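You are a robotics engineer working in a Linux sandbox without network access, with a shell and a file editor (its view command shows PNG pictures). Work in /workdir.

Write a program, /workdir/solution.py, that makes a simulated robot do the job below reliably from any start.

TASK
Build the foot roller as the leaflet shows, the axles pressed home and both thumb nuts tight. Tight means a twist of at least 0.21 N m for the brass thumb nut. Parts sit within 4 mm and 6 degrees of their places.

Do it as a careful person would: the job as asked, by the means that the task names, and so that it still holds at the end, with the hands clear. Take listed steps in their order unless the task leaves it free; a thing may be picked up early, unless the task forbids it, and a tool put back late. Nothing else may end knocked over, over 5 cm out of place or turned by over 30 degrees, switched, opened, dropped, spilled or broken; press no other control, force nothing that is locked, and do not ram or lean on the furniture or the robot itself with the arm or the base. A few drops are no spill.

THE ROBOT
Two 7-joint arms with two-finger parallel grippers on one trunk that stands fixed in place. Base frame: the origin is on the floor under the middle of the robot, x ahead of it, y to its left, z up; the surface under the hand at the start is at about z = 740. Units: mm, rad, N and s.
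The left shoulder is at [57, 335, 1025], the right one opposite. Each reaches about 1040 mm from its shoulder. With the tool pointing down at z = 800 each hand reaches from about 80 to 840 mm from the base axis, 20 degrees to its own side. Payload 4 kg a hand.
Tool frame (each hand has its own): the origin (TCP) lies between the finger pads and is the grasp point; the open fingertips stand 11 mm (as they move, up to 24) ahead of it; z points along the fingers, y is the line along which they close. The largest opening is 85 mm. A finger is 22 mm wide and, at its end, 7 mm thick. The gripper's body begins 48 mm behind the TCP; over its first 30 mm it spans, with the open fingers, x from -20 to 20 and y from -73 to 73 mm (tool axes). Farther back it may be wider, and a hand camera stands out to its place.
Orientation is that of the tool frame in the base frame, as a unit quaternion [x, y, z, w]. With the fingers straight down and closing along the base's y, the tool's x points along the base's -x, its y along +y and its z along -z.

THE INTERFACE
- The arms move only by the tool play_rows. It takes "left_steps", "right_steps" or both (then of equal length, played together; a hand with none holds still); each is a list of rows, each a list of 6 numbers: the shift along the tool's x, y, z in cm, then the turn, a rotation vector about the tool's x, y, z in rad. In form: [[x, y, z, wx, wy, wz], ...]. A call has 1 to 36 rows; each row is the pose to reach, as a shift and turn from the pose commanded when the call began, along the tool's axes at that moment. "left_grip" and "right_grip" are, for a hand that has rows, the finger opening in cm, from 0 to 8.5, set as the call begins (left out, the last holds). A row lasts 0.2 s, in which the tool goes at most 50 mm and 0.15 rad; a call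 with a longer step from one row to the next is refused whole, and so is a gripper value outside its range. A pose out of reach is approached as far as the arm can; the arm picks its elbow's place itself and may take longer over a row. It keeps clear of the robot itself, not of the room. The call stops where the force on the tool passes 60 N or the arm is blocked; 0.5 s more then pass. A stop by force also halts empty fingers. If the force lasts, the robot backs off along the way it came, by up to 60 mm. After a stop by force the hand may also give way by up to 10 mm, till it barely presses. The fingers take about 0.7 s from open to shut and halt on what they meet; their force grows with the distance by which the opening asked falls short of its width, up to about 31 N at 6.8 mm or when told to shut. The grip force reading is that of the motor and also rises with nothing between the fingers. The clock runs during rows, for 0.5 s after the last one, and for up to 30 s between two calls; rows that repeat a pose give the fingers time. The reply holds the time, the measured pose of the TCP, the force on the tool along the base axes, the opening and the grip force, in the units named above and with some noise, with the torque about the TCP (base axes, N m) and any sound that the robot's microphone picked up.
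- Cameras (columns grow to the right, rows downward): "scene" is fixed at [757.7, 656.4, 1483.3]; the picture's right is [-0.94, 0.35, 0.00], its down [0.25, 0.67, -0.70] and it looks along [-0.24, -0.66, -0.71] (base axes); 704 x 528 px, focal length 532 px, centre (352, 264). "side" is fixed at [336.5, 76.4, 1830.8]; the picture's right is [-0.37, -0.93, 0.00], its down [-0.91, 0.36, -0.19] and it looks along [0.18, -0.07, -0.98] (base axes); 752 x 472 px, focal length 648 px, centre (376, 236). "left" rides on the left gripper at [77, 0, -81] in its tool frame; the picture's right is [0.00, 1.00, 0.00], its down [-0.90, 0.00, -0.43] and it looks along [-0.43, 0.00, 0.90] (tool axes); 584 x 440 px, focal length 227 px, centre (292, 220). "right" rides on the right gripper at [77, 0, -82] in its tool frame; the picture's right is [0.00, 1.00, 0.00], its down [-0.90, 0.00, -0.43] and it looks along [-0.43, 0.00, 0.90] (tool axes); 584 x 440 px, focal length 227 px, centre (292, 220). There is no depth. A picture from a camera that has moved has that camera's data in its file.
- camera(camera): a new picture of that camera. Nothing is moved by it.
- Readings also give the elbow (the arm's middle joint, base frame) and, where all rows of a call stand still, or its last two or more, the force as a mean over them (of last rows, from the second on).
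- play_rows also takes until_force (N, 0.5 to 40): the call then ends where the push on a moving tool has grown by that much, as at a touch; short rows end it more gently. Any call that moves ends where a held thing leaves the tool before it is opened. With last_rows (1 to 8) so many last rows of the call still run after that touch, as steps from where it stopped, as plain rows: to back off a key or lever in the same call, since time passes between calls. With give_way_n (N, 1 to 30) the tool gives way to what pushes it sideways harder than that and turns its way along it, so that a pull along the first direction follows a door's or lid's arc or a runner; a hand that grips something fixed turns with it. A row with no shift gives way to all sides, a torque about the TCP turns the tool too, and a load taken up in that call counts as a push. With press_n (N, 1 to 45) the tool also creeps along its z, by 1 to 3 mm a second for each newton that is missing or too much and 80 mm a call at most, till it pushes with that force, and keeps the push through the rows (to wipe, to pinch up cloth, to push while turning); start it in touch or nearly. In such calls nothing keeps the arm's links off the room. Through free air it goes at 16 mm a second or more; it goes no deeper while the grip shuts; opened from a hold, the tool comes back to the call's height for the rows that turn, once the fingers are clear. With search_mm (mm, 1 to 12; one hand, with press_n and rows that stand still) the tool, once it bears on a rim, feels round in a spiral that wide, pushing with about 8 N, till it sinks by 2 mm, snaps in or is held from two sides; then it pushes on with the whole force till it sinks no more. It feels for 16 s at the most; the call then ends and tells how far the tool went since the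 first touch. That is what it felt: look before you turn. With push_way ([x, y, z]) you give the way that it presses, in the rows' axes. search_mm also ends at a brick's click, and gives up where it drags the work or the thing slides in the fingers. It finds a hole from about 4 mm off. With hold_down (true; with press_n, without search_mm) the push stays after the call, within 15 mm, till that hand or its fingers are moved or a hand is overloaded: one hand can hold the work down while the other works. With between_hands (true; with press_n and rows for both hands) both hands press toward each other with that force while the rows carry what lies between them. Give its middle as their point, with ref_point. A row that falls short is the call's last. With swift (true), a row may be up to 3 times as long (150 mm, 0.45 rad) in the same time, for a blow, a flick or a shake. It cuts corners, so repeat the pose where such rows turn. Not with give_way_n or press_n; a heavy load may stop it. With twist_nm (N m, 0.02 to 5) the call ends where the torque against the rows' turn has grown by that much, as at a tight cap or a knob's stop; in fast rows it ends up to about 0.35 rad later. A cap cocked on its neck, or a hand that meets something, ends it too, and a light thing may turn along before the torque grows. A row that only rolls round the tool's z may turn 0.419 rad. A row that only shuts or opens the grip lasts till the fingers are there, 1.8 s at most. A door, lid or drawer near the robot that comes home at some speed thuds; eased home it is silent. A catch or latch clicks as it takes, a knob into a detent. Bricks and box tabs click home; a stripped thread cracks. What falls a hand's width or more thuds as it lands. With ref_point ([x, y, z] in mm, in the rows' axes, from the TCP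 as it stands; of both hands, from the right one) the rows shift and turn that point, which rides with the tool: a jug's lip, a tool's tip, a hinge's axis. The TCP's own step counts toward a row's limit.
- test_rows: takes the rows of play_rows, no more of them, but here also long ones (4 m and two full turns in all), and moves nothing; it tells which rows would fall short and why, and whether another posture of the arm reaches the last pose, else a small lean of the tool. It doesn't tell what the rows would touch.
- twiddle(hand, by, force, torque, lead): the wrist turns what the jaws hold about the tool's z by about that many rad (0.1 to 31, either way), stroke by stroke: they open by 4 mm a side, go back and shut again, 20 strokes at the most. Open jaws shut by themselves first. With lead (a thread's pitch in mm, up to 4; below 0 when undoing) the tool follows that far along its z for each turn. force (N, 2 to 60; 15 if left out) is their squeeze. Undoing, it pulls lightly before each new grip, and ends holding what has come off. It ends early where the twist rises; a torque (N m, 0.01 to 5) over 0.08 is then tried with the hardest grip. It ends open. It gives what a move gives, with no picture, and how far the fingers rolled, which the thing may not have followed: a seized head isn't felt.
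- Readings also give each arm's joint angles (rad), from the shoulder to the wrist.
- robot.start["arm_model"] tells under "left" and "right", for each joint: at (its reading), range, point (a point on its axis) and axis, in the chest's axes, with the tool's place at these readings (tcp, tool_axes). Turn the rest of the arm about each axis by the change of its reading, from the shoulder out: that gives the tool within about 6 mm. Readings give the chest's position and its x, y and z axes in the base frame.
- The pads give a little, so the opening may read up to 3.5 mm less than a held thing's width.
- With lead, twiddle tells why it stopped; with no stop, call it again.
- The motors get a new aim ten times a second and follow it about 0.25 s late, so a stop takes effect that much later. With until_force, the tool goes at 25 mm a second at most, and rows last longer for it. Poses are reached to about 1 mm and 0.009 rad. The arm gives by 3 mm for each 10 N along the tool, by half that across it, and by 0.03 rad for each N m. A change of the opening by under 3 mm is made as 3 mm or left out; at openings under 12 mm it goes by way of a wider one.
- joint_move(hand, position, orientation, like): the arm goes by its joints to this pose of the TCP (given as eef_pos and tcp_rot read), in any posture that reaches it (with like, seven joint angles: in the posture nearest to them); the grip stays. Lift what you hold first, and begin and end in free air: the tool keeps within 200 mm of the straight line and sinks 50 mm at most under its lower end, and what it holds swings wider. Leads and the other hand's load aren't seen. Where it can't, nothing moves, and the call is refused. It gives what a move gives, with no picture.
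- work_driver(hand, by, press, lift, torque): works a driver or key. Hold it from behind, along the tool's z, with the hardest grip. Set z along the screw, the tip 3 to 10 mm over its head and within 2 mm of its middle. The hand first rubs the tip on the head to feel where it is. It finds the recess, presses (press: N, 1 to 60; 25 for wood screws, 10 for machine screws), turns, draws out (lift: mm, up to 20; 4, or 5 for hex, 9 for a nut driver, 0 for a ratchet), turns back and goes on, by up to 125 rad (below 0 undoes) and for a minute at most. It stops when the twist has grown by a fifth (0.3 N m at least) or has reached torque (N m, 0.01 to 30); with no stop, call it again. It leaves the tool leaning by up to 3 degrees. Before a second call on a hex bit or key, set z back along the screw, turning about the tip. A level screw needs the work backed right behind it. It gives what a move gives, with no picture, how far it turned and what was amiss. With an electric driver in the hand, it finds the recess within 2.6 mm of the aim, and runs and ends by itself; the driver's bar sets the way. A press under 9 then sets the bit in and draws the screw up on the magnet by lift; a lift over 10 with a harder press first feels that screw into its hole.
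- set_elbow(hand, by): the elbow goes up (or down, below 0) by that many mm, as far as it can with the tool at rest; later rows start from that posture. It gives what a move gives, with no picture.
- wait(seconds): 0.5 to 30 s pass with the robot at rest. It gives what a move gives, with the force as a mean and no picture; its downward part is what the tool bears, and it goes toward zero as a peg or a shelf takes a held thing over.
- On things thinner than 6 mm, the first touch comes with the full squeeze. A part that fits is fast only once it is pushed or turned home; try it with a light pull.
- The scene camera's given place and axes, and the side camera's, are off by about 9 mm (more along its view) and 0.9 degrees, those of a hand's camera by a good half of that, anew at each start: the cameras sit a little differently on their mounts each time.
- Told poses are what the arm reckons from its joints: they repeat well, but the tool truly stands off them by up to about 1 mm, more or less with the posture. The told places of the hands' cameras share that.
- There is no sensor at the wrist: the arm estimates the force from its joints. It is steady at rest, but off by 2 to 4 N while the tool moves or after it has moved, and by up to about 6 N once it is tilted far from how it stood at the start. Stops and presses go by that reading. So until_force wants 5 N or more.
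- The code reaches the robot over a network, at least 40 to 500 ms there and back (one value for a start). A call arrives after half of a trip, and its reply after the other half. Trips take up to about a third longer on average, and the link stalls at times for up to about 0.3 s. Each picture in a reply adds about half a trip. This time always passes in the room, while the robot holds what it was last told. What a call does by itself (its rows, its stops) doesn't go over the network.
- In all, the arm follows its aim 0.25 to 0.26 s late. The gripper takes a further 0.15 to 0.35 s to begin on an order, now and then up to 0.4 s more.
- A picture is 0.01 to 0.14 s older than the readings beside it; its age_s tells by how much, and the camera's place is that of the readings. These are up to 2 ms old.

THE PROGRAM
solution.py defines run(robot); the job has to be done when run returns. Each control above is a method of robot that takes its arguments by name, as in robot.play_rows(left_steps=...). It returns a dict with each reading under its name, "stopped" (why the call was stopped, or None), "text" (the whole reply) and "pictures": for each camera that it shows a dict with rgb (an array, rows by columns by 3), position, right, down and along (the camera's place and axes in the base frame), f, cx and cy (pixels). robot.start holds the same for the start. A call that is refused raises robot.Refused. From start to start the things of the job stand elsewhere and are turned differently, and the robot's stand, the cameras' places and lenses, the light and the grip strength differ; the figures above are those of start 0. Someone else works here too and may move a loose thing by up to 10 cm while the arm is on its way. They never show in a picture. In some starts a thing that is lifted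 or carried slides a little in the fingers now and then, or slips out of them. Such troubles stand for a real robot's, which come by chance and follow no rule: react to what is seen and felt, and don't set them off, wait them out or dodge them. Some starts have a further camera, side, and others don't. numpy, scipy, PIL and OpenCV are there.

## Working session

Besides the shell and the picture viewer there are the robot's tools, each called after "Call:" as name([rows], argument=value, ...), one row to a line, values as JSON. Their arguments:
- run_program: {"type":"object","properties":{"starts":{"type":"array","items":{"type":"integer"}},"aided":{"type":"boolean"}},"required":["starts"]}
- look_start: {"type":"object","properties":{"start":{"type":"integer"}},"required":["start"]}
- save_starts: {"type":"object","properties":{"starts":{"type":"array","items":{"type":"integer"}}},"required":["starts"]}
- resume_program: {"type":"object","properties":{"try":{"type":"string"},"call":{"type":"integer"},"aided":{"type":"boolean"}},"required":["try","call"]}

Start 0 reads:
clock: 0.0
left_eef_pos: [415.7, 195.9, 1085.0]
left_tcp_rot: [0.0, 1.0, 0.0, 0.0]
left_contact_force: [0.0, 0.0, 0.0]
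left_wrist_torque: [0.0, 0.0, 0.0]
left_opening: 85.3
left_finger_force: 0.0
left_joint angles: [-0.531, 0.428, -1.321, 1.524, 0.415, 1.513, 2.347]
left_elbow: [200.0, 424.0, 1410.1]
right_eef_pos: [413.9, -201.4, 1086.9]
right_tcp_rot: [0.0, 1.0, 0.0, 0.001]
right_contact_force: [0.0, 0.0, 0.0]
right_wrist_torque: [0.0, 0.0, 0.0]
right_opening: 85.3
right_finger_force: 0.0
right_joint angles: [-0.487, 0.328, -1.14, 1.532, 0.298, 1.473, 2.48]
right_elbow: [170.1, -398.9, 1425.1]
chest position: [0.2, -0.0, 1024.8]
chest axes: [[1.0, 0.0, 0.0], [0.0, 1.0, 0.0], [0.0, 0.0, 1.0]]
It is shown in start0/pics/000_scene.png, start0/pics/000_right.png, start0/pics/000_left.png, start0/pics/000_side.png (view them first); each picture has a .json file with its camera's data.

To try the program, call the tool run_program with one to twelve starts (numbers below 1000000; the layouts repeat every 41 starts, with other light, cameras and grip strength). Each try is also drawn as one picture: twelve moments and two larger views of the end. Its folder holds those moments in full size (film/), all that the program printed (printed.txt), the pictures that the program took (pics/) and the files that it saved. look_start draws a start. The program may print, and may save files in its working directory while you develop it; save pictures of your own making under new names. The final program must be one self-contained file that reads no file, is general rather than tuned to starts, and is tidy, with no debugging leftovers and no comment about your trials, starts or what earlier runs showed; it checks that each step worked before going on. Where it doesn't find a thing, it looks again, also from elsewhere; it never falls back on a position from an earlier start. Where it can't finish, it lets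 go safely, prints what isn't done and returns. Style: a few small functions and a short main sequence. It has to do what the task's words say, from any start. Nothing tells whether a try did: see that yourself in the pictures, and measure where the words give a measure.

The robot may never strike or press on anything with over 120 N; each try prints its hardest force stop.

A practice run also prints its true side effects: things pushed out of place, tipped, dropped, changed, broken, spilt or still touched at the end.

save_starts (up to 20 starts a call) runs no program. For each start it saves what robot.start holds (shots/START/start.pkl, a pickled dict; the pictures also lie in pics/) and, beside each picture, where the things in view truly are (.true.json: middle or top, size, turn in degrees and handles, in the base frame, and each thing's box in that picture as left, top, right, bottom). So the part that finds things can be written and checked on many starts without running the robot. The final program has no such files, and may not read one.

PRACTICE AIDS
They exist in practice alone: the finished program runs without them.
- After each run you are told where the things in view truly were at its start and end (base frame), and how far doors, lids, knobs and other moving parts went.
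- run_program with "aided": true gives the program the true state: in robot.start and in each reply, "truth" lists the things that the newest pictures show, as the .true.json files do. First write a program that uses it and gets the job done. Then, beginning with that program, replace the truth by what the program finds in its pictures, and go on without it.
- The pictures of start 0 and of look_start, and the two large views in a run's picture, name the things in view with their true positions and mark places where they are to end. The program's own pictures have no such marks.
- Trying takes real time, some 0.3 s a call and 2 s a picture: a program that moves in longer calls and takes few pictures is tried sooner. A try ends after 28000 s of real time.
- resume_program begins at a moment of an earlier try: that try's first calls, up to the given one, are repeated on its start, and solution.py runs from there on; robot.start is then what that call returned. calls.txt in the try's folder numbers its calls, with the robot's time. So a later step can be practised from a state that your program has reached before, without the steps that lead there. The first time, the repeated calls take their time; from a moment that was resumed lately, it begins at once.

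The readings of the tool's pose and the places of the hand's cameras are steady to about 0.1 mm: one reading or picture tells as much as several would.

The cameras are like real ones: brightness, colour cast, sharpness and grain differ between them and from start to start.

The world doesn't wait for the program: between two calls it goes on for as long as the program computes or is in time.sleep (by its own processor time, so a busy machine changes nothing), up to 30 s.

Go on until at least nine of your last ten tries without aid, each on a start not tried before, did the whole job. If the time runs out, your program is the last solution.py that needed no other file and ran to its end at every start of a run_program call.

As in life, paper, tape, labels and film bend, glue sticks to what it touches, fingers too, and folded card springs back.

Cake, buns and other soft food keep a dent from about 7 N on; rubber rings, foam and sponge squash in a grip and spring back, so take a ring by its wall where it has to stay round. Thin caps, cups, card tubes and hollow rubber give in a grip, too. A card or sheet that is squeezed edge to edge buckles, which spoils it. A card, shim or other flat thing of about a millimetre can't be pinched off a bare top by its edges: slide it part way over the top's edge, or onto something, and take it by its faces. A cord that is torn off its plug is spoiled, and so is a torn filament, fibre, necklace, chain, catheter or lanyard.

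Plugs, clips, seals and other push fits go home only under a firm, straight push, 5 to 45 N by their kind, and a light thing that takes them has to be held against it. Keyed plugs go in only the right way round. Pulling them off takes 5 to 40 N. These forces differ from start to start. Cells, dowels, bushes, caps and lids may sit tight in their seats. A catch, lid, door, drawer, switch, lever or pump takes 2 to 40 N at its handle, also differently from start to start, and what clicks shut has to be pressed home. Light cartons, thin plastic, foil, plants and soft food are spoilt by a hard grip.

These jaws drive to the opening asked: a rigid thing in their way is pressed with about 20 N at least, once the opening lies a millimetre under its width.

```bash
cd /workdir; ls -laR . | head -50; cat start0/pics/*.json; nproc; python3 -c "import cv2, numpy, scipy; print(cv2.__version__, numpy.__version__, scipy.__version__)"
```

```text
.:
total 16
drwxr-xr-x  4 agent agent 4096 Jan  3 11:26 .
drwxr-xr-x 22 root  root  4096 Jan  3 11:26 ..
drwxr-xr-x  2 agent agent 4096 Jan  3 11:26 pics
drwxr-xr-x  3 agent agent 4096 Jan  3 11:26 start0

./pics:
total 8
drwxr-xr-x 2 agent agent 4096 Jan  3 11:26 .
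drwxr-xr-x 4 agent agent 4096 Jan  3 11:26 ..

./start0:
total 12
drwxr-xr-x 3 agent agent 4096 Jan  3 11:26 .
drwxr-xr-x 4 agent agent 4096 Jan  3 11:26 ..
drwxr-xr-x 2 agent agent 4096 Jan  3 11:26 pics

./start0/pics:
total 1808
drwxr-xr-x 2 agent agent   4096 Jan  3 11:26 .
drwxr-xr-x 3 agent agent   4096 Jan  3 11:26 ..
-rw-r--r-- 1 agent agent    194 Jan  1  1970 000_left.json
-rw-r--r-- 1 agent agent 373869 Jan  1  1970 000_left.png
-rw-r--r-- 1 agent agent    194 Jan  1  1970 000_right.json
-rw-r--r-- 1 agent agent 382915 Jan  1  1970 000_right.png
-rw-r--r-- 1 agent agent    196 Jan  1  1970 000_scene.json
-rw-r--r-- 1 agent agent 478801 Jan  1  1970 000_scene.png
-rw-r--r-- 1 agent agent    196 Jan  1  1970 000_side.json
-rw-r--r-- 1 agent agent 585442 Jan  1  1970 000_side.png
{"position": [338.1, 195.1, 1166.7], "right": [-0.0009, 1.0, -0.0002], "down": [0.9026, 0.0009, 0.4304], "along": [0.4304, 0.0002, -0.9026], "f": 226.7, "cx": 292.0, "cy": 220.0, "age_s": 0.097}{"position": [337.1, -200.9, 1167.3], "right": [-0.0001, 1.0, -0.0018], "down": [0.9024, 0.0009, 0.431], "along": [0.431, -0.0016, -0.9024], "f": 226.7, "cx": 292.0, "cy": 220.0, "age_s": 0.109}{"position": [757.7, 656.4, 1483.3], "right": [-0.9384, 0.3455, 0.0], "down": [0.2454, 0.6664, -0.7041], "along": [-0.2433, -0.6607, -0.7101], "f": 531.7, "cx": 352.0, "cy": 264.0, "age_s": 0.099}{"position": [336.5, 76.4, 1830.8], "right": [-0.3657, -0.9307, 0.0], "down": [-0.9141, 0.3592, -0.1884], "along": [0.1753, -0.0689, -0.9821], "f": 648.4, "cx": 376.0, "cy": 236.0, "age_s": 0.079}2
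4.12.0 2.3.5 1.16.1
```

View /workdir/start0/pics/000_scene.png

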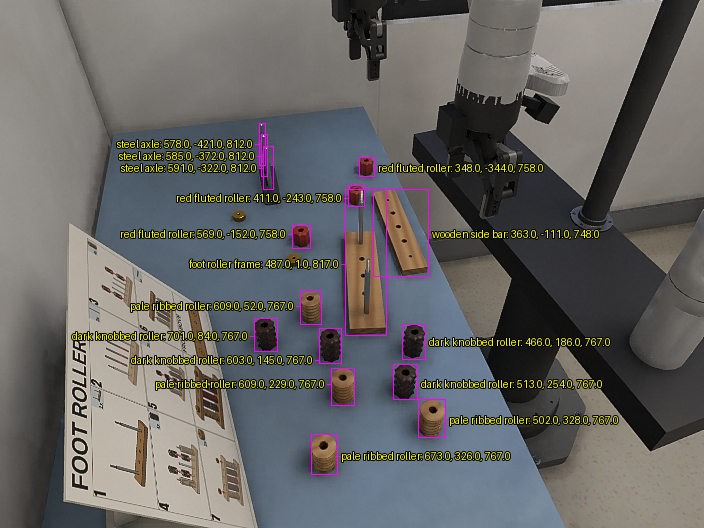

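View /workdir/start0/pics/000_right.png

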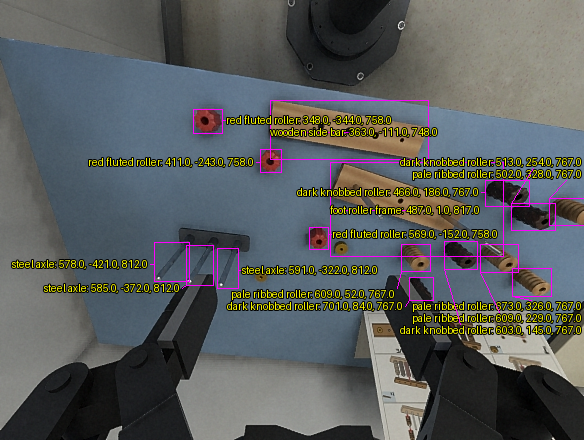

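View /workdir/start0/pics/000_left.png

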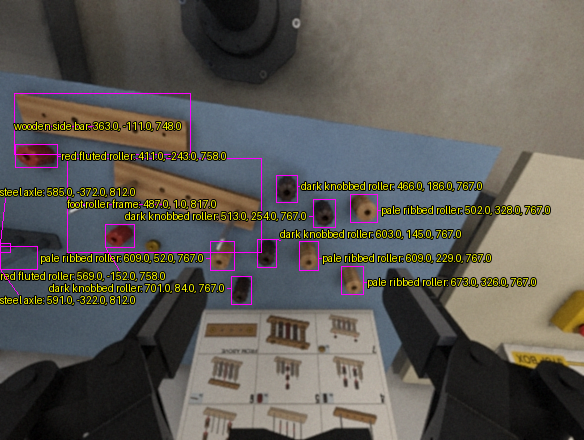

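View /workdir/start0/pics/000_side.png

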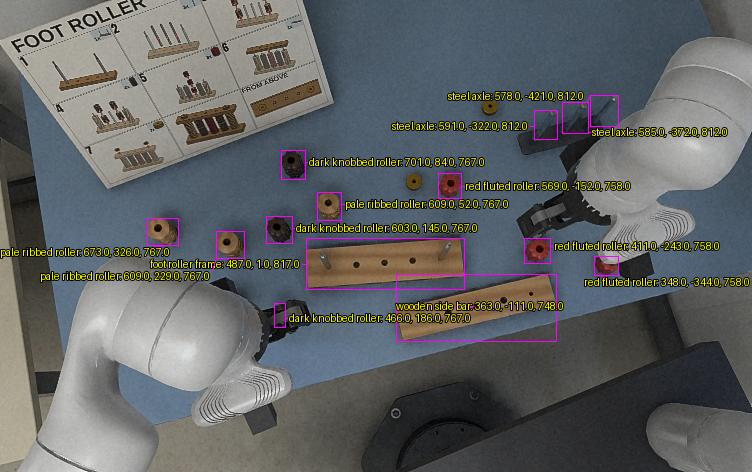

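Call:
save_starts(starts=[0,1,2,3,4,5,6,7,8,9,10,11,12,13,14,15,16,17,18,19])

```text
shots/0: start.pkl, pics/000_scene.true.json, pics/000_right.true.json, pics/000_left.true.json, pics/000_side.true.json
shots/1: start.pkl, pics/000_scene.true.json, pics/000_right.true.json, pics/000_left.true.json, pics/000_side.true.json
shots/2: start.pkl, pics/000_scene.true.json, pics/000_right.true.json, pics/000_left.true.json, pics/000_side.true.json
shots/3: start.pkl, pics/000_scene.true.json, pics/000_right.true.json, pics/000_left.true.json, pics/000_side.true.json
shots/4: start.pkl, pics/000_scene.true.json, pics/000_right.true.json, pics/000_left.true.json, pics/000_side.true.json
shots/5: start.pkl, pics/000_scene.true.json, pics/000_right.true.json, pics/000_left.true.json, pics/000_side.true.json
shots/6: start.pkl, pics/000_scene.true.json, pics/000_right.true.json, pics/000_left.true.json, pics/000_side.true.json
shots/7: start.pkl, pics/000_scene.true.json, pics/000_right.true.json, pics/000_left.true.json, pics/000_side.true.json
shots/8: start.pkl, pics/000_scene.true.json, pics/000_right.true.json, pics/000_left.true.json, pics/000_side.true.json
shots/9: start.pkl, pics/000_scene.true.json, pics/000_right.true.json, pics/000_left.true.json, pics/000_side.true.json
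shots/10: start.pkl, pics/000_scene.true.json, pics/000_right.true.json, pics/000_left.true.json, pics/000_side.true.json
shots/11: start.pkl, pics/000_scene.true.json, pics/000_right.true.json, pics/000_left.true.json, pics/000_side.true.json
shots/12: start.pkl, pics/000_scene.true.json, pics/000_right.true.json, pics/000_left.true.json, pics/000_side.true.json
shots/13: start.pkl, pics/000_scene.true.json, pics/000_right.true.json, pics/000_left.true.json, pics/000_side.true.json
shots/14: start.pkl, pics/000_scene.true.json, pics/000_right.true.json, pics/000_left.true.json, pics/000_side.true.json
shots/15: start.pkl, pics/000_scene.true.json, pics/000_right.true.json, pics/000_left.true.json, pics/000_side.true.json
shots/16: start.pkl, pics/000_scene.true.json, pics/000_right.true.json, pics/000_left.true.json, pics/000_side.true.json
shots/17: start.pkl, pics/000_scene.true.json, pics/000_right.true.json, pics/000_left.true.json, pics/000_side.true.json
shots/18: start.pkl, pics/000_scene.true.json, pics/000_right.true.json, pics/000_left.true.json, pics/000_side.true.json
shots/19: start.pkl, pics/000_scene.true.json, pics/000_right.true.json, pics/000_left.true.json, pics/000_side.true.json
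```

```bash
cd /workdir; ls shots/0 shots/0/pics; cat shots/0/pics/000_scene.true.json; echo; python3 -c "
import pickle
d=pickle.load(open('shots/0/start.pkl','rb'))
for k,v in d.items():
    if k=='pictures':
        for c,p in v.items(): print(c,{a:(b if a!='rgb' else b.shape) for a,b in p.items()})
    else: print(k,v)
"
```

```text
shots/0:
pics
start.pkl

shots/0/pics:
000_left.json
000_left.png
000_left.true.json
000_right.json
000_right.png
000_right.true.json
000_scene.json
000_scene.png
000_scene.true.json
000_side.json
000_side.png
000_side.true.json
{"time_s": 0.0, "things": [{"name": "foot roller frame", "centre": [487.0, 1.0, 817.0], "size": [260.0, 64.0, 155.0], "yaw": -107.0, "tilt": 0, "foot_top_z": [740.0, 895.0], "box": [345, 189, 386, 335]}, {"name": "wooden side bar", "centre": [363.0, -111.0, 748.0], "size": [260.0, 52.0, 16.0], "yaw": 81.0, "tilt": 0, "foot_top_z": [740.0, 756.0], "box": [373, 189, 428, 276]}, {"name": "pale ribbed roller", "centre": [609.0, 52.0, 767.0], "size": [35.0, 33.0, 54.0], "yaw": -127.0, "tilt": 0, "foot_top_z": [740.0, 794.0], "box": [300, 291, 321, 324]}, {"name": "pale ribbed roller", "centre": [502.0, 328.0, 767.0], "size": [35.0, 33.0, 54.0], "yaw": 54.0, "tilt": 0, "foot_top_z": [740.0, 794.0], "box": [418, 399, 445, 437]}, {"name": "pale ribbed roller", "centre": [673.0, 326.0, 767.0], "size": [35.0, 33.0, 54.0], "yaw": 53.0, "tilt": 0, "foot_top_z": [740.0, 794.0], "box": [311, 434, 337, 474]}, {"name": "pale ribbed roller", "centre": [609.0, 229.0, 767.0], "size": [35.0, 33.0, 54.0], "yaw": -156.0, "tilt": 0, "foot_top_z": [740.0, 794.0], "box": [331, 368, 354, 405]}, {"name": "dark knobbed roller", "centre": [466.0, 186.0, 767.0], "size": [35.0, 33.0, 54.0], "yaw": 87.0, "tilt": 0, "foot_top_z": [740.0, 794.0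], "box": [402, 324, 425, 359]}, {"name": "dark knobbed roller", "centre": [513.0, 254.0, 767.0], "size": [35.0, 33.0, 54.0], "yaw": -154.0, "tilt": 0, "foot_top_z": [740.0, 794.0], "box": [393, 364, 417, 399]}, {"name": "dark knobbed roller", "centre": [701.0, 84.0, 767.0], "size": [35.0, 33.0, 54.0], "yaw": -153.0, "tilt": 0, "foot_top_z": [740.0, 794.0], "box": [254, 318, 277, 351]}, {"name": "dark knobbed roller", "centre": [603.0, 145.0, 767.0], "size": [35.0, 33.0, 54.0], "yaw": 145.0, "tilt": 0, "foot_top_z": [740.0, 794.0], "box": [319, 328, 341, 363]}, {"name": "red fluted roller", "centre": [569.0, -152.0, 758.0], "size": [35.0, 33.0, 36.0], "yaw": -162.0, "tilt": 0, "foot_top_z": [740.0, 776.0], "box": [292, 225, 310, 248]}, {"name": "red fluted roller", "centre": [348.0, -344.0, 758.0], "size": [35.0, 33.0, 36.0], "yaw": -153.0, "tilt": 0, "foot_top_z": [740.0, 776.0], "box": [359, 157, 374, 176]}, {"name": "red fluted roller", "centre": [411.0, -243.0, 758.0], "size": [35.0, 33.0, 36.0], "yaw": -20.0, "tilt": 0, "foot_top_z": [740.0, 776.0], "box": [348, 185, 364, 206]}, {"name": "steel axle", "centre": [591.0, -322.0, 812.0], "size": [10.0, 10.0, 133.0], "yaw": 172.0, "tilt": 0, "foot_top_z": [746.0, 879.0], "box": [263, 146, 273, 189]}, {"name": "steel axle", "centre": [585.0, -372.0, 812.0], "size": [10.0, 10.0, 133.0], "yaw": 172.0, "tilt": 0, "foot_top_z": [746.0, 879.0], "box": [261, 134, 267, 176]}, {"name": "steel axle", "centre": [578.0, -421.0, 812.0], "size": [10.0, 10.0, 133.0], "yaw": 172.0, "tilt": 0, "foot_top_z": [746.0, 879.0], "box": [259, 123, 265, 165]}]}
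stopped None
text clock: 0.0
left_eef_pos: [415.7, 195.9, 1085.0]
left_tcp_rot: [0.0, 1.0, 0.0, 0.0]
left_contact_force: [0.0, 0.0, 0.0]
left_wrist_torque: [0.0, 0.0, 0.0]
left_opening: 85.3
left_finger_force: 0.0
left_joint angles: [-0.531, 0.428, -1.321, 1.524, 0.415, 1.513, 2.347]
left_elbow: [200.0, 424.0, 1410.1]
right_eef_pos: [413.9, -201.4, 1086.9]
right_tcp_rot: [0.0, 1.0, 0.0, 0.001]
right_contact_force: [0.0, 0.0, 0.0]
right_wrist_torque: [0.0, 0.0, 0.0]
right_opening: 85.3
right_finger_force: 0.0
right_joint angles: [-0.487, 0.328, -1.14, 1.532, 0.298, 1.473, 2.48]
right_elbow: [170.1, -398.9, 1425.1]
chest position: [0.2, -0.0, 1024.8]
chest axes: [[1.0, 0.0, 0.0], [0.0, 1.0, 0.0], [0.0, 0.0, 1.0]]
clock 0.0
left_eef_pos [415.7, 195.9, 1085.0]
left_tcp_rot [0.0, 1.0, 0.0, 0.0]
left_contact_force [0.0, 0.0, 0.0]
left_wrist_torque [0.0, 0.0, 0.0]
left_opening 85.3
left_finger_force 0.0
left_joint angles [-0.531, 0.428, -1.321, 1.524, 0.415, 1.513, 2.347]
left_elbow [200.0, 424.0, 1410.1]
right_eef_pos [413.9, -201.4, 1086.9]
right_tcp_rot [0.0, 1.0, 0.0, 0.001]
right_contact_force [0.0, 0.0, 0.0]
right_wrist_torque [0.0, 0.0, 0.0]
right_opening 85.3
right_finger_force 0.0
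right_joint angles [-0.487, 0.328, -1.14, 1.532, 0.298, 1.473, 2.48]
right_elbow [170.1, -398.9, 1425.1]
chest position [0.2, -0.0, 1024.8]
chest axes [[1.0, 0.0, 0.0], [0.0, 1.0, 0.0], [0.0, 0.0, 1.0]]
scene {'position': array([ 757.7,  656.4, 1483.3]), 'right': array([-0.9384,  0.3455,  0.    ]), 'down': array([ 0.2454,  0.6664, -0.7041]), 'along': array([-0.2433, -0.6607, -0.7101]), 'f': 531.7, 'cx': 352.0, 'cy': 264.0, 'age_s': 0.099, 'rgb': (528, 704, 3)}
right {'position': array([ 337.1, -200.9, 1167.3]), 'right': array([-1.0e-04,  1.0e+00, -1.8e-03]), 'down': array([9.024e-01, 9.000e-04, 4.310e-01]), 'along': array([ 0.431 , -0.0016, -0.9024]), 'f': 226.7, 'cx': 292.0, 'cy': 220.0, 'age_s': 0.109, 'rgb': (440, 584, 3)}
left {'position': array([ 338.1,  195.1, 1166.7]), 'right': array([-9.e-04,  1.e+00, -2.e-04]), 'down': array([9.026e-01, 9.000e-04, 4.304e-01]), 'along': array([ 4.304e-01,  2.000e-04, -9.026e-01]), 'f': 226.7, 'cx': 292.0, 'cy': 220.0, 'age_s': 0.097, 'rgb': (440, 584, 3)}
side {'position': array([ 336.5,   76.4, 1830.8]), 'right': array([-0.3657, -0.9307,  0.    ]), 'down': array([-0.9141,  0.3592, -0.1884]), 'along': array([ 0.1753, -0.0689, -0.9821]), 'f': 648.4, 'cx': 376.0, 'cy': 236.0, 'age_s': 0.079, 'rgb': (472, 752, 3)}
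arm_model {'left': {'at': [-0.52988, 0.42708, -1.32191, 1.5235, 0.41452, 1.51233, 2.34677], 'range': [[-3.05433, 3.05433], [-2.19911, 2.19911], [-3.05433, 3.05433], [0.03491, 2.53073], [-3.05433, 3.05433], [-2.04204, 2.04204], [-3.05433, 3.05433]], 'point': [[60.0, 330.0, -128.4], [57.3, 334.6, 0.0], [129.3, 384.2, 191.5], [200.4, 424.0, 385.5], [342.1, 271.4, 375.8], [416.1, 195.8, 369.6], [416.0, 195.8, 202.1]], 'axis': [[0.0, 0.0, -1.0], [-0.5054, 0.8629, 0.0], [0.3574, 0.2093, 0.9102], [0.6367, 0.6584, -0.4014], [0.6994, -0.7123, -0.0589], [0.7135, 0.7006, 0.0007], [0.0001, 0.0009, -1.0]], 'slides': [False, False, False, False, False, False, False], 'tcp': [416.0, 195.9, 60.1], 'tool_axes': [[-1.0, -0.0003, -0.0001], [-0.0003, 1.0, 0.0009], [0.0001, 0.0009, -1.0]]}, 'right': {'at': [-0.48677, 0.32742, -1.13987, 1.5317, 0.29915, 1.47306, 2.47941], 'range': [[-3.05433, 3.05433], [-2.19911, 2.19911], [-3.05433, 3.05433], [0.03491, 2.53073], [-3.05433, 3.05433], [-2.04204, 2.04204], [-3.05433, 3.05433]], 'point': [[60.0, -330.0, -128.4], [57.5, -334.8, 0.0], [114.3, -372.0, 199.2], [170.5, -398.8, 400.3], [330.5, -266.3, 381.9], [413.6, -201.4, 371.6], [413.6, -201.4, 204.1]], 'axis': [[0.0, 0.0, 1.0], [0.4677, 0.8839, 0.0], [-0.2842, 0.1504, -0.9469], [-0.5651, 0.7716, 0.2922], [-0.7851, -0.6117, 0.0971], [-0.6147, 0.7887, -0.0011], [-0.001, 0.0006, 1.0]], 'slides': [False, False, False, False, False, False, False], 'tcp': [413.8, -201.4, 62.1], 'tool_axes': [[-1.0, 0.0001, -0.001], [0.0001, 1.0, -0.0006], [0.001, -0.0006, -1.0]]}}
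```

Call:
save_starts(starts=[20,21,22,23,24,25,26,27,28,29,30,31,32,33,34,35,36,37,38,39])

```text
shots/20: start.pkl, pics/000_scene.true.json, pics/000_right.true.json, pics/000_left.true.json, pics/000_side.true.json
shots/21: start.pkl, pics/000_scene.true.json, pics/000_right.true.json, pics/000_left.true.json, pics/000_side.true.json
shots/22: start.pkl, pics/000_scene.true.json, pics/000_right.true.json, pics/000_left.true.json, pics/000_side.true.json
shots/23: start.pkl, pics/000_scene.true.json, pics/000_right.true.json, pics/000_left.true.json, pics/000_side.true.json
shots/24: start.pkl, pics/000_scene.true.json, pics/000_right.true.json, pics/000_left.true.json, pics/000_side.true.json
shots/25: start.pkl, pics/000_scene.true.json, pics/000_right.true.json, pics/000_left.true.json, pics/000_side.true.json
shots/26: start.pkl, pics/000_scene.true.json, pics/000_right.true.json, pics/000_left.true.json, pics/000_side.true.json
shots/27: start.pkl, pics/000_scene.true.json, pics/000_right.true.json, pics/000_left.true.json, pics/000_side.true.json
shots/28: start.pkl, pics/000_scene.true.json, pics/000_right.true.json, pics/000_left.true.json, pics/000_side.true.json
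shots/29: start.pkl, pics/000_scene.true.json, pics/000_right.true.json, pics/000_left.true.json, pics/000_side.true.json
shots/30: start.pkl, pics/000_scene.true.json, pics/000_right.true.json, pics/000_left.true.json, pics/000_side.true.json
shots/31: start.pkl, pics/000_scene.true.json, pics/000_right.true.json, pics/000_left.true.json, pics/000_side.true.json
shots/32: start.pkl, pics/000_scene.true.json, pics/000_right.true.json, pics/000_left.true.json, pics/000_side.true.json
shots/33: start.pkl, pics/000_scene.true.json, pics/000_right.true.json, pics/000_left.true.json, pics/000_side.true.json
shots/34: start.pkl, pics/000_scene.true.json, pics/000_right.true.json, pics/000_left.true.json, pics/000_side.true.json
shots/35: start.pkl, pics/000_scene.true.json, pics/000_right.true.json, pics/000_left.true.json, pics/000_side.true.json
shots/36: start.pkl, pics/000_scene.true.json, pics/000_right.true.json, pics/000_left.true.json, pics/000_side.true.json
shots/37: start.pkl, pics/000_scene.true.json, pics/000_right.true.json, pics/000_left.true.json, pics/000_side.true.json
shots/38: start.pkl, pics/000_scene.true.json, pics/000_right.true.json, pics/000_left.true.json, pics/000_side.true.json
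shots/39: start.pkl, pics/000_scene.true.json, pics/000_right.true.json, pics/000_left.true.json, pics/000_side.true.json
```

```bash
cd /workdir; mkdir -p dev; cat > dev/mont.py <<'E'
import pickle, numpy as np, cv2, sys
def load(s): return pickle.load(open(f'/workdir/shots/{s}/start.pkl','rb'))
for cam in ['scene','side']:
  for g in range(4):
    ims=[]
    for s in range(g*10,g*10+10):
        d=load(s)
        if cam not in d['pictures']: continue
        im=d['pictures'][cam]['rgb'][:,:,::-1].copy()
        im=cv2.resize(im,(640,480))
        cv2.putText(im,str(s),(5,25),0,1,(0,255,255),2)
        ims.append(im)
    while len(ims)%3: ims.append(np.zeros((480,640,3),np.uint8))
    cv2.imwrite(f'dev/m_{cam}_{g}.jpg',np.vstack([np.hstack(ims[i:i+3]) for i in range(0,len(ims),3)]))
for s in range(40):
    d=load(s); print(s,[(c,p['rgb'].shape[:2],round(p['f'])) for c,p in d['pictures'].items()],d['pictures']['scene']['position'],d['left_eef_pos'],d['right_eef_pos'],d['chest position'])
E
python3 dev/mont.py
```

```text
0 [('scene', (528, 704), 532), ('right', (440, 584), 227), ('left', (440, 584), 227), ('side', (472, 752), 648)] [ 757.7  656.4 1483.3] [415.7, 195.9, 1085.0] [413.9, -201.4, 1086.9] [0.2, -0.0, 1024.8]
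1 [('scene', (528, 704), 602), ('right', (440, 584), 227), ('left', (440, 584), 227), ('side', (472, 752), 574)] [ 219.8  963.  1426.3] [409.4, 358.1, 1082.5] [447.8, -105.0, 1045.3] [-0.0, -0.1, 1025.0]
2 [('scene', (528, 704), 500), ('right', (440, 584), 227), ('left', (440, 584), 227), ('side', (472, 752), 648)] [ 953.5  491.5 1562.3] [538.3, 78.6, 1027.8] [457.5, -293.5, 1088.3] [-0.1, 0.1, 1024.5]
3 [('scene', (528, 704), 725), ('right', (440, 584), 227), ('left', (440, 584), 227), ('side', (472, 752), 431)] [ 816.2 1379.3 1931.1] [494.2, 226.2, 988.8] [490.8, -233.2, 1053.9] [-0.0, -0.1, 1024.7]
4 [('scene', (528, 704), 519), ('right', (440, 584), 227), ('left', (440, 584), 227), ('side', (472, 752), 457)] [ 693.3  801.6 1528.4] [455.4, 296.9, 1054.8] [530.1, -118.7, 999.9] [-0.0, -0.1, 1024.8]
5 [('scene', (528, 704), 723), ('right', (440, 584), 227), ('left', (440, 584), 227), ('side', (472, 752), 580)] [ 984.2  715.1 1827.5] [521.4, 154.7, 984.2] [479.3, -358.0, 1069.7] [-0.3, 0.1, 1025.1]
6 [('scene', (528, 704), 725), ('right', (440, 584), 227), ('left', (440, 584), 227), ('side', (472, 752), 648)] [-134.1 1559.9 1761.4] [436.0, 604.0, 1071.9] [374.9, 28.9, 1024.9] [0.0, -0.1, 1024.9]
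7 [('scene', (528, 704), 626), ('right', (440, 584), 227), ('left', (440, 584), 227), ('side', (472, 752), 648)] [ 760.7  810.5 1456.4] [514.9, 174.4, 998.4] [495.0, -224.1, 995.7] [-0.1, -0.0, 1024.6]
8 [('scene', (528, 704), 497), ('right', (440, 584), 227), ('left', (440, 584), 227), ('side', (472, 752), 648)] [ 711.6 -476.9 1689.8] [494.5, 226.0, 1048.0] [436.7, -144.3, 1049.0] [0.1, 0.0, 1024.8]
9 [('scene', (528, 704), 553), ('right', (440, 584), 227), ('left', (440, 584), 227), ('side', (472, 752), 498)] [ 330.4  668.4 1530.6] [542.8, 29.0, 1077.8] [505.1, -557.5, 1012.6] [0.1, 0.2, 1024.8]
10 [('scene', (528, 704), 725), ('right', (440, 584), 227), ('left', (440, 584), 227), ('side', (472, 752), 466)] [  73.9 1001.9 1635.7] [448.9, 99.0, 1037.3] [499.8, -360.4, 1045.8] [0.0, -0.1, 1024.8]
11 [('scene', (528, 704), 725), ('right', (440, 584), 227), ('left', (440, 584), 227), ('side', (472, 752), 648)] [ 161.2 1086.5 1576.9] [430.3, 161.6, 1086.3] [512.1, -180.7, 1019.9] [0.1, -0.1, 1024.8]
12 [('scene', (528, 704), 678), ('right', (440, 584), 227), ('left', (440, 584), 227), ('side', (472, 752), 596)] [-197.3 -157.5 1497.6] [484.4, 246.8, 990.6] [504.9, -201.5, 1052.0] [0.3, 0.2, 1024.8]
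13 [('scene', (528, 704), 497), ('right', (440, 584), 227), ('left', (440, 584), 227), ('side', (472, 752), 648)] [ 982.9  360.9 1657. ] [457.6, 46.9, 1003.8] [456.1, -295.7, 1085.4] [0.0, 0.1, 1024.9]
14 [('scene', (528, 704), 571), ('right', (440, 584), 227), ('left', (440, 584), 227), ('side', (472, 752), 435)] [ 293.   777.5 1398.7] [515.6, 172.7, 1004.5] [422.2, -184.2, 1076.0] [-0.0, -0.0, 1024.8]
15 [('scene', (528, 704), 645), ('right', (440, 584), 227), ('left', (440, 584), 227), ('side', (472, 752), 458)] [ 140.   821.2 1460.2] [555.3, 518.8, 987.7] [375.4, -18.0, 1007.9] [-0.0, -0.1, 1024.7]
16 [('scene', (528, 704), 636), ('right', (440, 584), 227), ('left', (440, 584), 227), ('side', (472, 752), 379)] [  97.5  858.2 1412.2] [510.6, 379.8, 990.3] [375.5, -18.6, 1013.9] [0.0, 0.1, 1024.9]
17 [('scene', (528, 704), 725), ('right', (440, 584), 227), ('left', (440, 584), 227), ('side', (472, 752), 637)] [ 358.9  854.2 1769. ] [542.4, 33.9, 1092.4] [417.2, -404.1, 1089.2] [-0.1, -0.0, 1024.7]
18 [('scene', (528, 704), 482), ('right', (440, 584), 227), ('left', (440, 584), 227), ('side', (472, 752), 648)] [ 905.  -282.5 1652.1] [485.9, 243.5, 1013.5] [516.4, -170.5, 1017.0] [0.2, -0.1, 1024.8]
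19 [('scene', (528, 704), 576), ('right', (440, 584), 227), ('left', (440, 584), 227), ('side', (472, 752), 398)] [ 856.6  661.9 1571.4] [482.7, 249.5, 1036.6] [438.9, -137.2, 1059.9] [-0.0, 0.1, 1024.9]
20 [('scene', (528, 704), 561), ('right', (440, 584), 227), ('left', (440, 584), 227), ('side', (472, 752), 648)] [ 907.1 -328.6 1597.7] [488.4, 238.2, 1024.4] [447.8, -105.9, 1058.9] [0.1, 0.1, 1024.8]
21 [('scene', (528, 704), 670), ('right', (440, 584), 227), ('left', (440, 584), 227), ('side', (472, 752), 395)] [ 269.3  703.2 1392.7] [535.4, 93.4, 1023.6] [451.2, -303.1, 1085.9] [0.0, 0.1, 1024.7]
22 [('scene', (528, 704), 500), ('right', (440, 584), 227), ('left', (440, 584), 227), ('side', (472, 752), 442)] [ 379.1  771.9 1573.6] [444.8, 116.0, 1075.4] [501.7, -209.8, 1029.6] [0.0, -0.1, 1024.8]
23 [('scene', (528, 704), 636), ('right', (440, 584), 227), ('left', (440, 584), 227), ('side', (472, 752), 648)] [ 774.5  832.  1853.9] [505.7, 199.3, 995.5] [482.9, -249.6, 1024.3] [0.0, 0.1, 1024.9]
24 [('scene', (528, 704), 706), ('right', (440, 584), 227), ('left', (440, 584), 227), ('side', (472, 752), 457)] [  84.2  726.2 1405.8] [445.0, 116.9, 1082.5] [485.3, -245.4, 1031.4] [-0.0, 0.1, 1024.9]
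25 [('scene', (528, 704), 549), ('right', (440, 584), 227), ('left', (440, 584), 227), ('side', (472, 752), 648)] [ 530.6  739.1 1425.1] [448.4, 101.3, 1086.7] [454.7, -298.3, 1050.1] [-0.1, 0.0, 1024.9]
26 [('scene', (528, 704), 597), ('right', (440, 584), 227), ('left', (440, 584), 227), ('side', (472, 752), 648)] [ 452.7  892.8 1468.4] [501.1, 211.0, 1022.5] [522.7, -149.9, 1010.9] [0.1, 0.2, 1024.8]
27 [('scene', (528, 704), 568), ('right', (440, 584), 227), ('left', (440, 584), 227), ('side', (472, 752), 572)] [ 303.   690.8 1390.8] [375.3, -22.0, 992.1] [433.5, -453.2, 1092.3] [-0.1, 0.0, 1024.7]
28 [('scene', (528, 704), 721), ('right', (440, 584), 227), ('left', (440, 584), 227), ('side', (472, 752), 606)] [ 856.7  823.3 1813. ] [533.9, 100.0, 988.0] [470.3, -347.4, 1032.2] [-0.0, 0.0, 1024.7]
29 [('scene', (528, 704), 545), ('right', (440, 584), 227), ('left', (440, 584), 227), ('side', (472, 752), 543)] [ 784.9  714.4 1651.8] [463.8, 283.1, 1088.9] [534.8, -96.2, 1008.8] [0.2, 0.1, 1024.8]
30 [('scene', (528, 704), 631), ('right', (440, 584), 227), ('left', (440, 584), 227), ('side', (472, 752), 611)] [ 257.2  631.6 1391.6] [540.0, 63.3, 1089.9] [541.5, -424.9, 989.9] [-0.0, -0.0, 1024.7]
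31 [('scene', (528, 704), 574), ('right', (440, 584), 227), ('left', (440, 584), 227), ('side', (472, 752), 448)] [  -4.7  834.5 1453.2] [546.9, 454.5, 1025.2] [375.2, -21.7, 1075.4] [0.1, 0.1, 1024.7]
32 [('scene', (528, 704), 725), ('right', (440, 584), 227), ('left', (440, 584), 227), ('side', (472, 752), 412)] [-164.5  909.8 1580.6] [507.9, 367.5, 986.8] [528.6, -125.5, 994.8] [-0.1, -0.1, 1024.8]
33 [('scene', (528, 704), 510), ('right', (440, 584), 227), ('left', (440, 584), 227), ('side', (472, 752), 553)] [ 796.2 -578.4 1702.8] [529.8, 121.4, 1021.8] [467.5, -277.5, 1018.4] [0.0, -0.0, 1024.8]
34 [('scene', (528, 704), 573), ('right', (440, 584), 227), ('left', (440, 584), 227), ('side', (472, 752), 606)] [ 209.7  568.1 1521.5] [453.1, 78.1, 1086.0] [477.8, -404.8, 1012.0] [-0.0, -0.1, 1024.9]
35 [('scene', (528, 704), 585), ('right', (440, 584), 227), ('left', (440, 584), 227), ('side', (472, 752), 648)] [ 147.9  846.7 1408.4] [466.4, 279.1, 1076.1] [531.1, -115.2, 991.6] [0.1, 0.0, 1024.8]
36 [('scene', (528, 704), 509), ('right', (440, 584), 227), ('left', (440, 584), 227), ('side', (472, 752), 500)] [ 186.5  698.2 1420.3] [497.1, 220.7, 1036.7] [492.3, -230.7, 1048.9] [-0.3, 0.0, 1024.7]
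37 [('scene', (528, 704), 570), ('right', (440, 584), 227), ('left', (440, 584), 227), ('side', (472, 752), 426)] [ 208.8  730.6 1379.2] [453.0, 79.3, 1052.9] [474.6, -265.5, 1039.1] [-0.0, -0.0, 1024.8]
38 [('scene', (528, 704), 580), ('right', (440, 584), 227), ('left', (440, 584), 227), ('side', (472, 752), 605)] [ 135.8  724.  1395.8] [521.7, 152.1, 991.8] [503.4, -204.7, 996.0] [-0.1, -0.1, 1024.7]
39 [('scene', (528, 704), 583), ('right', (440, 584), 227), ('left', (440, 584), 227), ('side', (472, 752), 436)] [ 747.3  521.1 1541. ] [438.7, 138.9, 1048.2] [482.8, -250.6, 1000.3] [-0.0, -0.0, 1024.8]
```

View /workdir/dev/m_scene_0.jpg

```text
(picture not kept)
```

View /workdir/dev/m_scene_1.jpg

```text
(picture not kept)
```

```bash
cd /workdir; cat > dev/lay.py <<'E'
import pickle, numpy as np, json, glob
def things(s):
    out={}
    for f in glob.glob(f'/workdir/shots/{s}/pics/*.true.json'):
        for t in json.load(open(f))['things']:
            out[(t['name'],tuple(t['centre']))]=t
    return list(out.values())
if __name__=='__main__':
    names=set()
    for s in range(40):
        T=things(s)
        for t in T: names.add((t['name'],tuple(t['size']),tuple(t['foot_top_z'])))
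        f=lambda n:[(int(t['centre'][0]),int(t['centre'][1]),int(t['yaw'])) for t in T if n in t['name']]
        print(s,'F',f('frame'),'B',f('bar'),'A',[a[:2] for a in f('axle')],'n',len(T))
    for n in sorted(names): print(n)
    for n in ['pale','dark','red','axle','frame','bar']:
        P=np.array([t['centre'] for s in range(40) for t in things(s) if n in t['name']]); print(n,P.min(0),P.max(0))
E
python3 dev/lay.py
```

```text
0 F [(487, 1, -107)] B [(363, -111, 81)] A [(591, -322), (585, -372), (578, -421)] n 16
1 F [(749, 177, 149)] B [(413, 155, -76)] A [(702, -12), (713, -61), (725, -109)] n 16
2 F [(692, -220, -166)] B [(434, 28, -100)] A [(650, -313), (646, -363), (642, -412)] n 16
3 F [(572, 29, -96)] B [(449, 55, -88)] A [(705, -185), (710, -235), (714, -285)] n 16
4 F [(573, -46, -76)] B [(435, 88, -105)] A [(669, -182), (669, -232), (670, -282)] n 16
5 F [(572, -89, 72)] B [(454, -94, -118)] A [(618, -325), (606, -373), (594, -422)] n 16
6 F [(505, 201, -78)] B [(348, 163, -83)] A [(645, -18), (655, -66), (666, -115)] n 16
7 F [(557, -2, -95)] B [(434, 70, -99)] A [(613, -283), (603, -332), (592, -381)] n 16
8 F [(540, -2, 59)] B [(419, 69, -101)] A [(574, -250), (563, -298), (551, -347)] n 16
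9 F [(531, -311, -100)] B [(427, -49, -92)] A [(592, -363), (587, -413), (582, -463)] n 16
10 F [(603, -171, 165)] B [(393, 58, -85)] A [(551, -315), (542, -364), (533, -413)] n 16
11 F [(442, -62, -141)] B [(334, -378, -90)] A [(547, -288), (547, -338), (548, -388)] n 16
12 F [(603, 58, 76)] B [(462, 148, -101)] A [(630, -249), (618, -297), (606, -346)] n 16
13 F [(636, -141, -90)] B [(519, -39, -85)] A [(665, -346), (659, -396), (653, -445)] n 16
14 F [(493, -98, -109)] B [(417, 17, -101)] A [(564, -292), (551, -341), (539, -389)] n 16
15 F [(438, 2, 90)] B [(346, 67, -92)] A [(554, -189), (550, -238), (547, -288)] n 16
16 F [(514, 283, -100)] B [(483, -42, -88)] A [(711, -97), (716, -146), (721, -196)] n 16
17 F [(600, -152, 67)] B [(500, -118, 74)] A [(578, -410), (567, -459), (556, -508)] n 16
18 F [(604, 39, -69)] B [(421, 22, 100)] A [(622, -222), (624, -272), (625, -322)] n 16
19 F [(505, 34, -81)] B [(393, -63, -92)] A [(618, -223), (616, -273), (614, -323)] n 16
20 F [(510, 76, -92)] B [(392, 219, 98)] A [(625, -153), (624, -203), (624, -253)] n 16
21 F [(511, 13, 147)] B [(498, -240, 69)] A [(591, -356), (579, -405), (567, -453)] n 16
22 F [(527, -196, 168)] B [(518, 23, -82)] A [(680, -214), (679, -264), (677, -314)] n 16
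23 F [(455, -69, 64)] B [(318, -25, -86)] A [(550, -259), (551, -309), (552, -359)] n 16
24 F [(625, -101, -173)] B [(377, 32, -90)] A [(644, -194), (649, -244), (654, -293)] n 16
25 F [(611, -86, -93)] B [(455, -105, -108)] A [(652, -327), (640, -376), (629, -425)] n 16
26 F [(552, -40, -105)] B [(403, -140, 87)] A [(632, -217), (623, -266), (614, -315)] n 16
27 F [(614, -236, -46)] B [(423, -76, -106)] A [(583, -408), (571, -456), (559, -505)] n 16
28 F [(631, -240, 4)] B [(350, -130, -74)] A [(556, -313), (549, -362), (542, -412)] n 16
29 F [(712, 89, 179)] B [(399, 45, 100)] A [(681, -95), (685, -145), (690, -195)] n 16
30 F [(709, -232, 172)] B [(567, -87, 177)] A [(687, -370), (684, -420), (680, -470)] n 16
31 F [(699, 134, -1)] B [(411, 275, 85)] A [(661, -80), (666, -130), (671, -179)] n 16
32 F [(559, 89, -80)] B [(407, 184, 120)] A [(700, -136), (709, -186), (717, -235)] n 16
33 F [(565, -85, -82)] B [(461, -100, -75)] A [(708, -300), (715, -349), (723, -399)] n 16
34 F [(377, -76, -92)] B [(285, -79, 93)] A [(521, -315), (521, -365), (522, -415)] n 16
35 F [(493, -36, 92)] B [(330, 27, 94)] A [(615, -159), (625, -208), (635, -257)] n 16
36 F [(721, 2, -174)] B [(443, -10, -109)] A [(629, -204), (630, -254), (631, -304)] n 16
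37 F [(630, -76, -154)] B [(328, -123, 97)] A [(583, -265), (586, -315), (589, -365)] n 16
38 F [(489, -5, -91)] B [(400, -38, -84)] A [(594, -282), (598, -332), (601, -382)] n 16
39 F [(566, -128, -79)] B [(463, -232, -79)] A [(722, -347), (732, -396), (741, -445)] n 16
('dark knobbed roller', (35.0, 33.0, 54.0), (740.0, 794.0))
('foot roller frame', (260.0, 64.0, 155.0), (740.0, 895.0))
('pale ribbed roller', (35.0, 33.0, 54.0), (740.0, 794.0))
('red fluted roller', (35.0, 33.0, 36.0), (740.0, 776.0))
('steel axle', (10.0, 10.0, 133.0), (746.0, 879.0))
('wooden side bar', (260.0, 52.0, 16.0), (740.0, 756.0))
pale [ 281. -104.  767.] [815. 584. 767.]
dark [ 246. -313.  767.] [792. 589. 767.]
red [ 300. -557.  758.] [868. 208. 758.]
axle [ 521. -508.  812.] [741. -12. 812.]
frame [ 377. -311.  817.] [749. 283. 817.]
bar [ 285. -378.  748.] [567. 275. 748.]
```

```bash
cd /workdir; python3 -c "
import pickle,cv2,numpy as np
ims=[]
for s,box in [(11,(20,150,290,460)),(16,(0,80,290,390)),(14,(10,60,290,330)),(7,(0,140,270,528))]:
    im=pickle.load(open(f'shots/{s}/start.pkl','rb'))['pictures']['scene']['rgb'][:,:,::-1]
    c=im[box[1]:box[3],box[0]:box[2]]
    ims.append(cv2.resize(c,(900,900),interpolation=cv2.INTER_CUBIC))
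cv2.imwrite('dev/leaf.jpg',np.vstack([np.hstack(ims[:2]),np.hstack(ims[2:])]))
"
```

```text
(no output)
```

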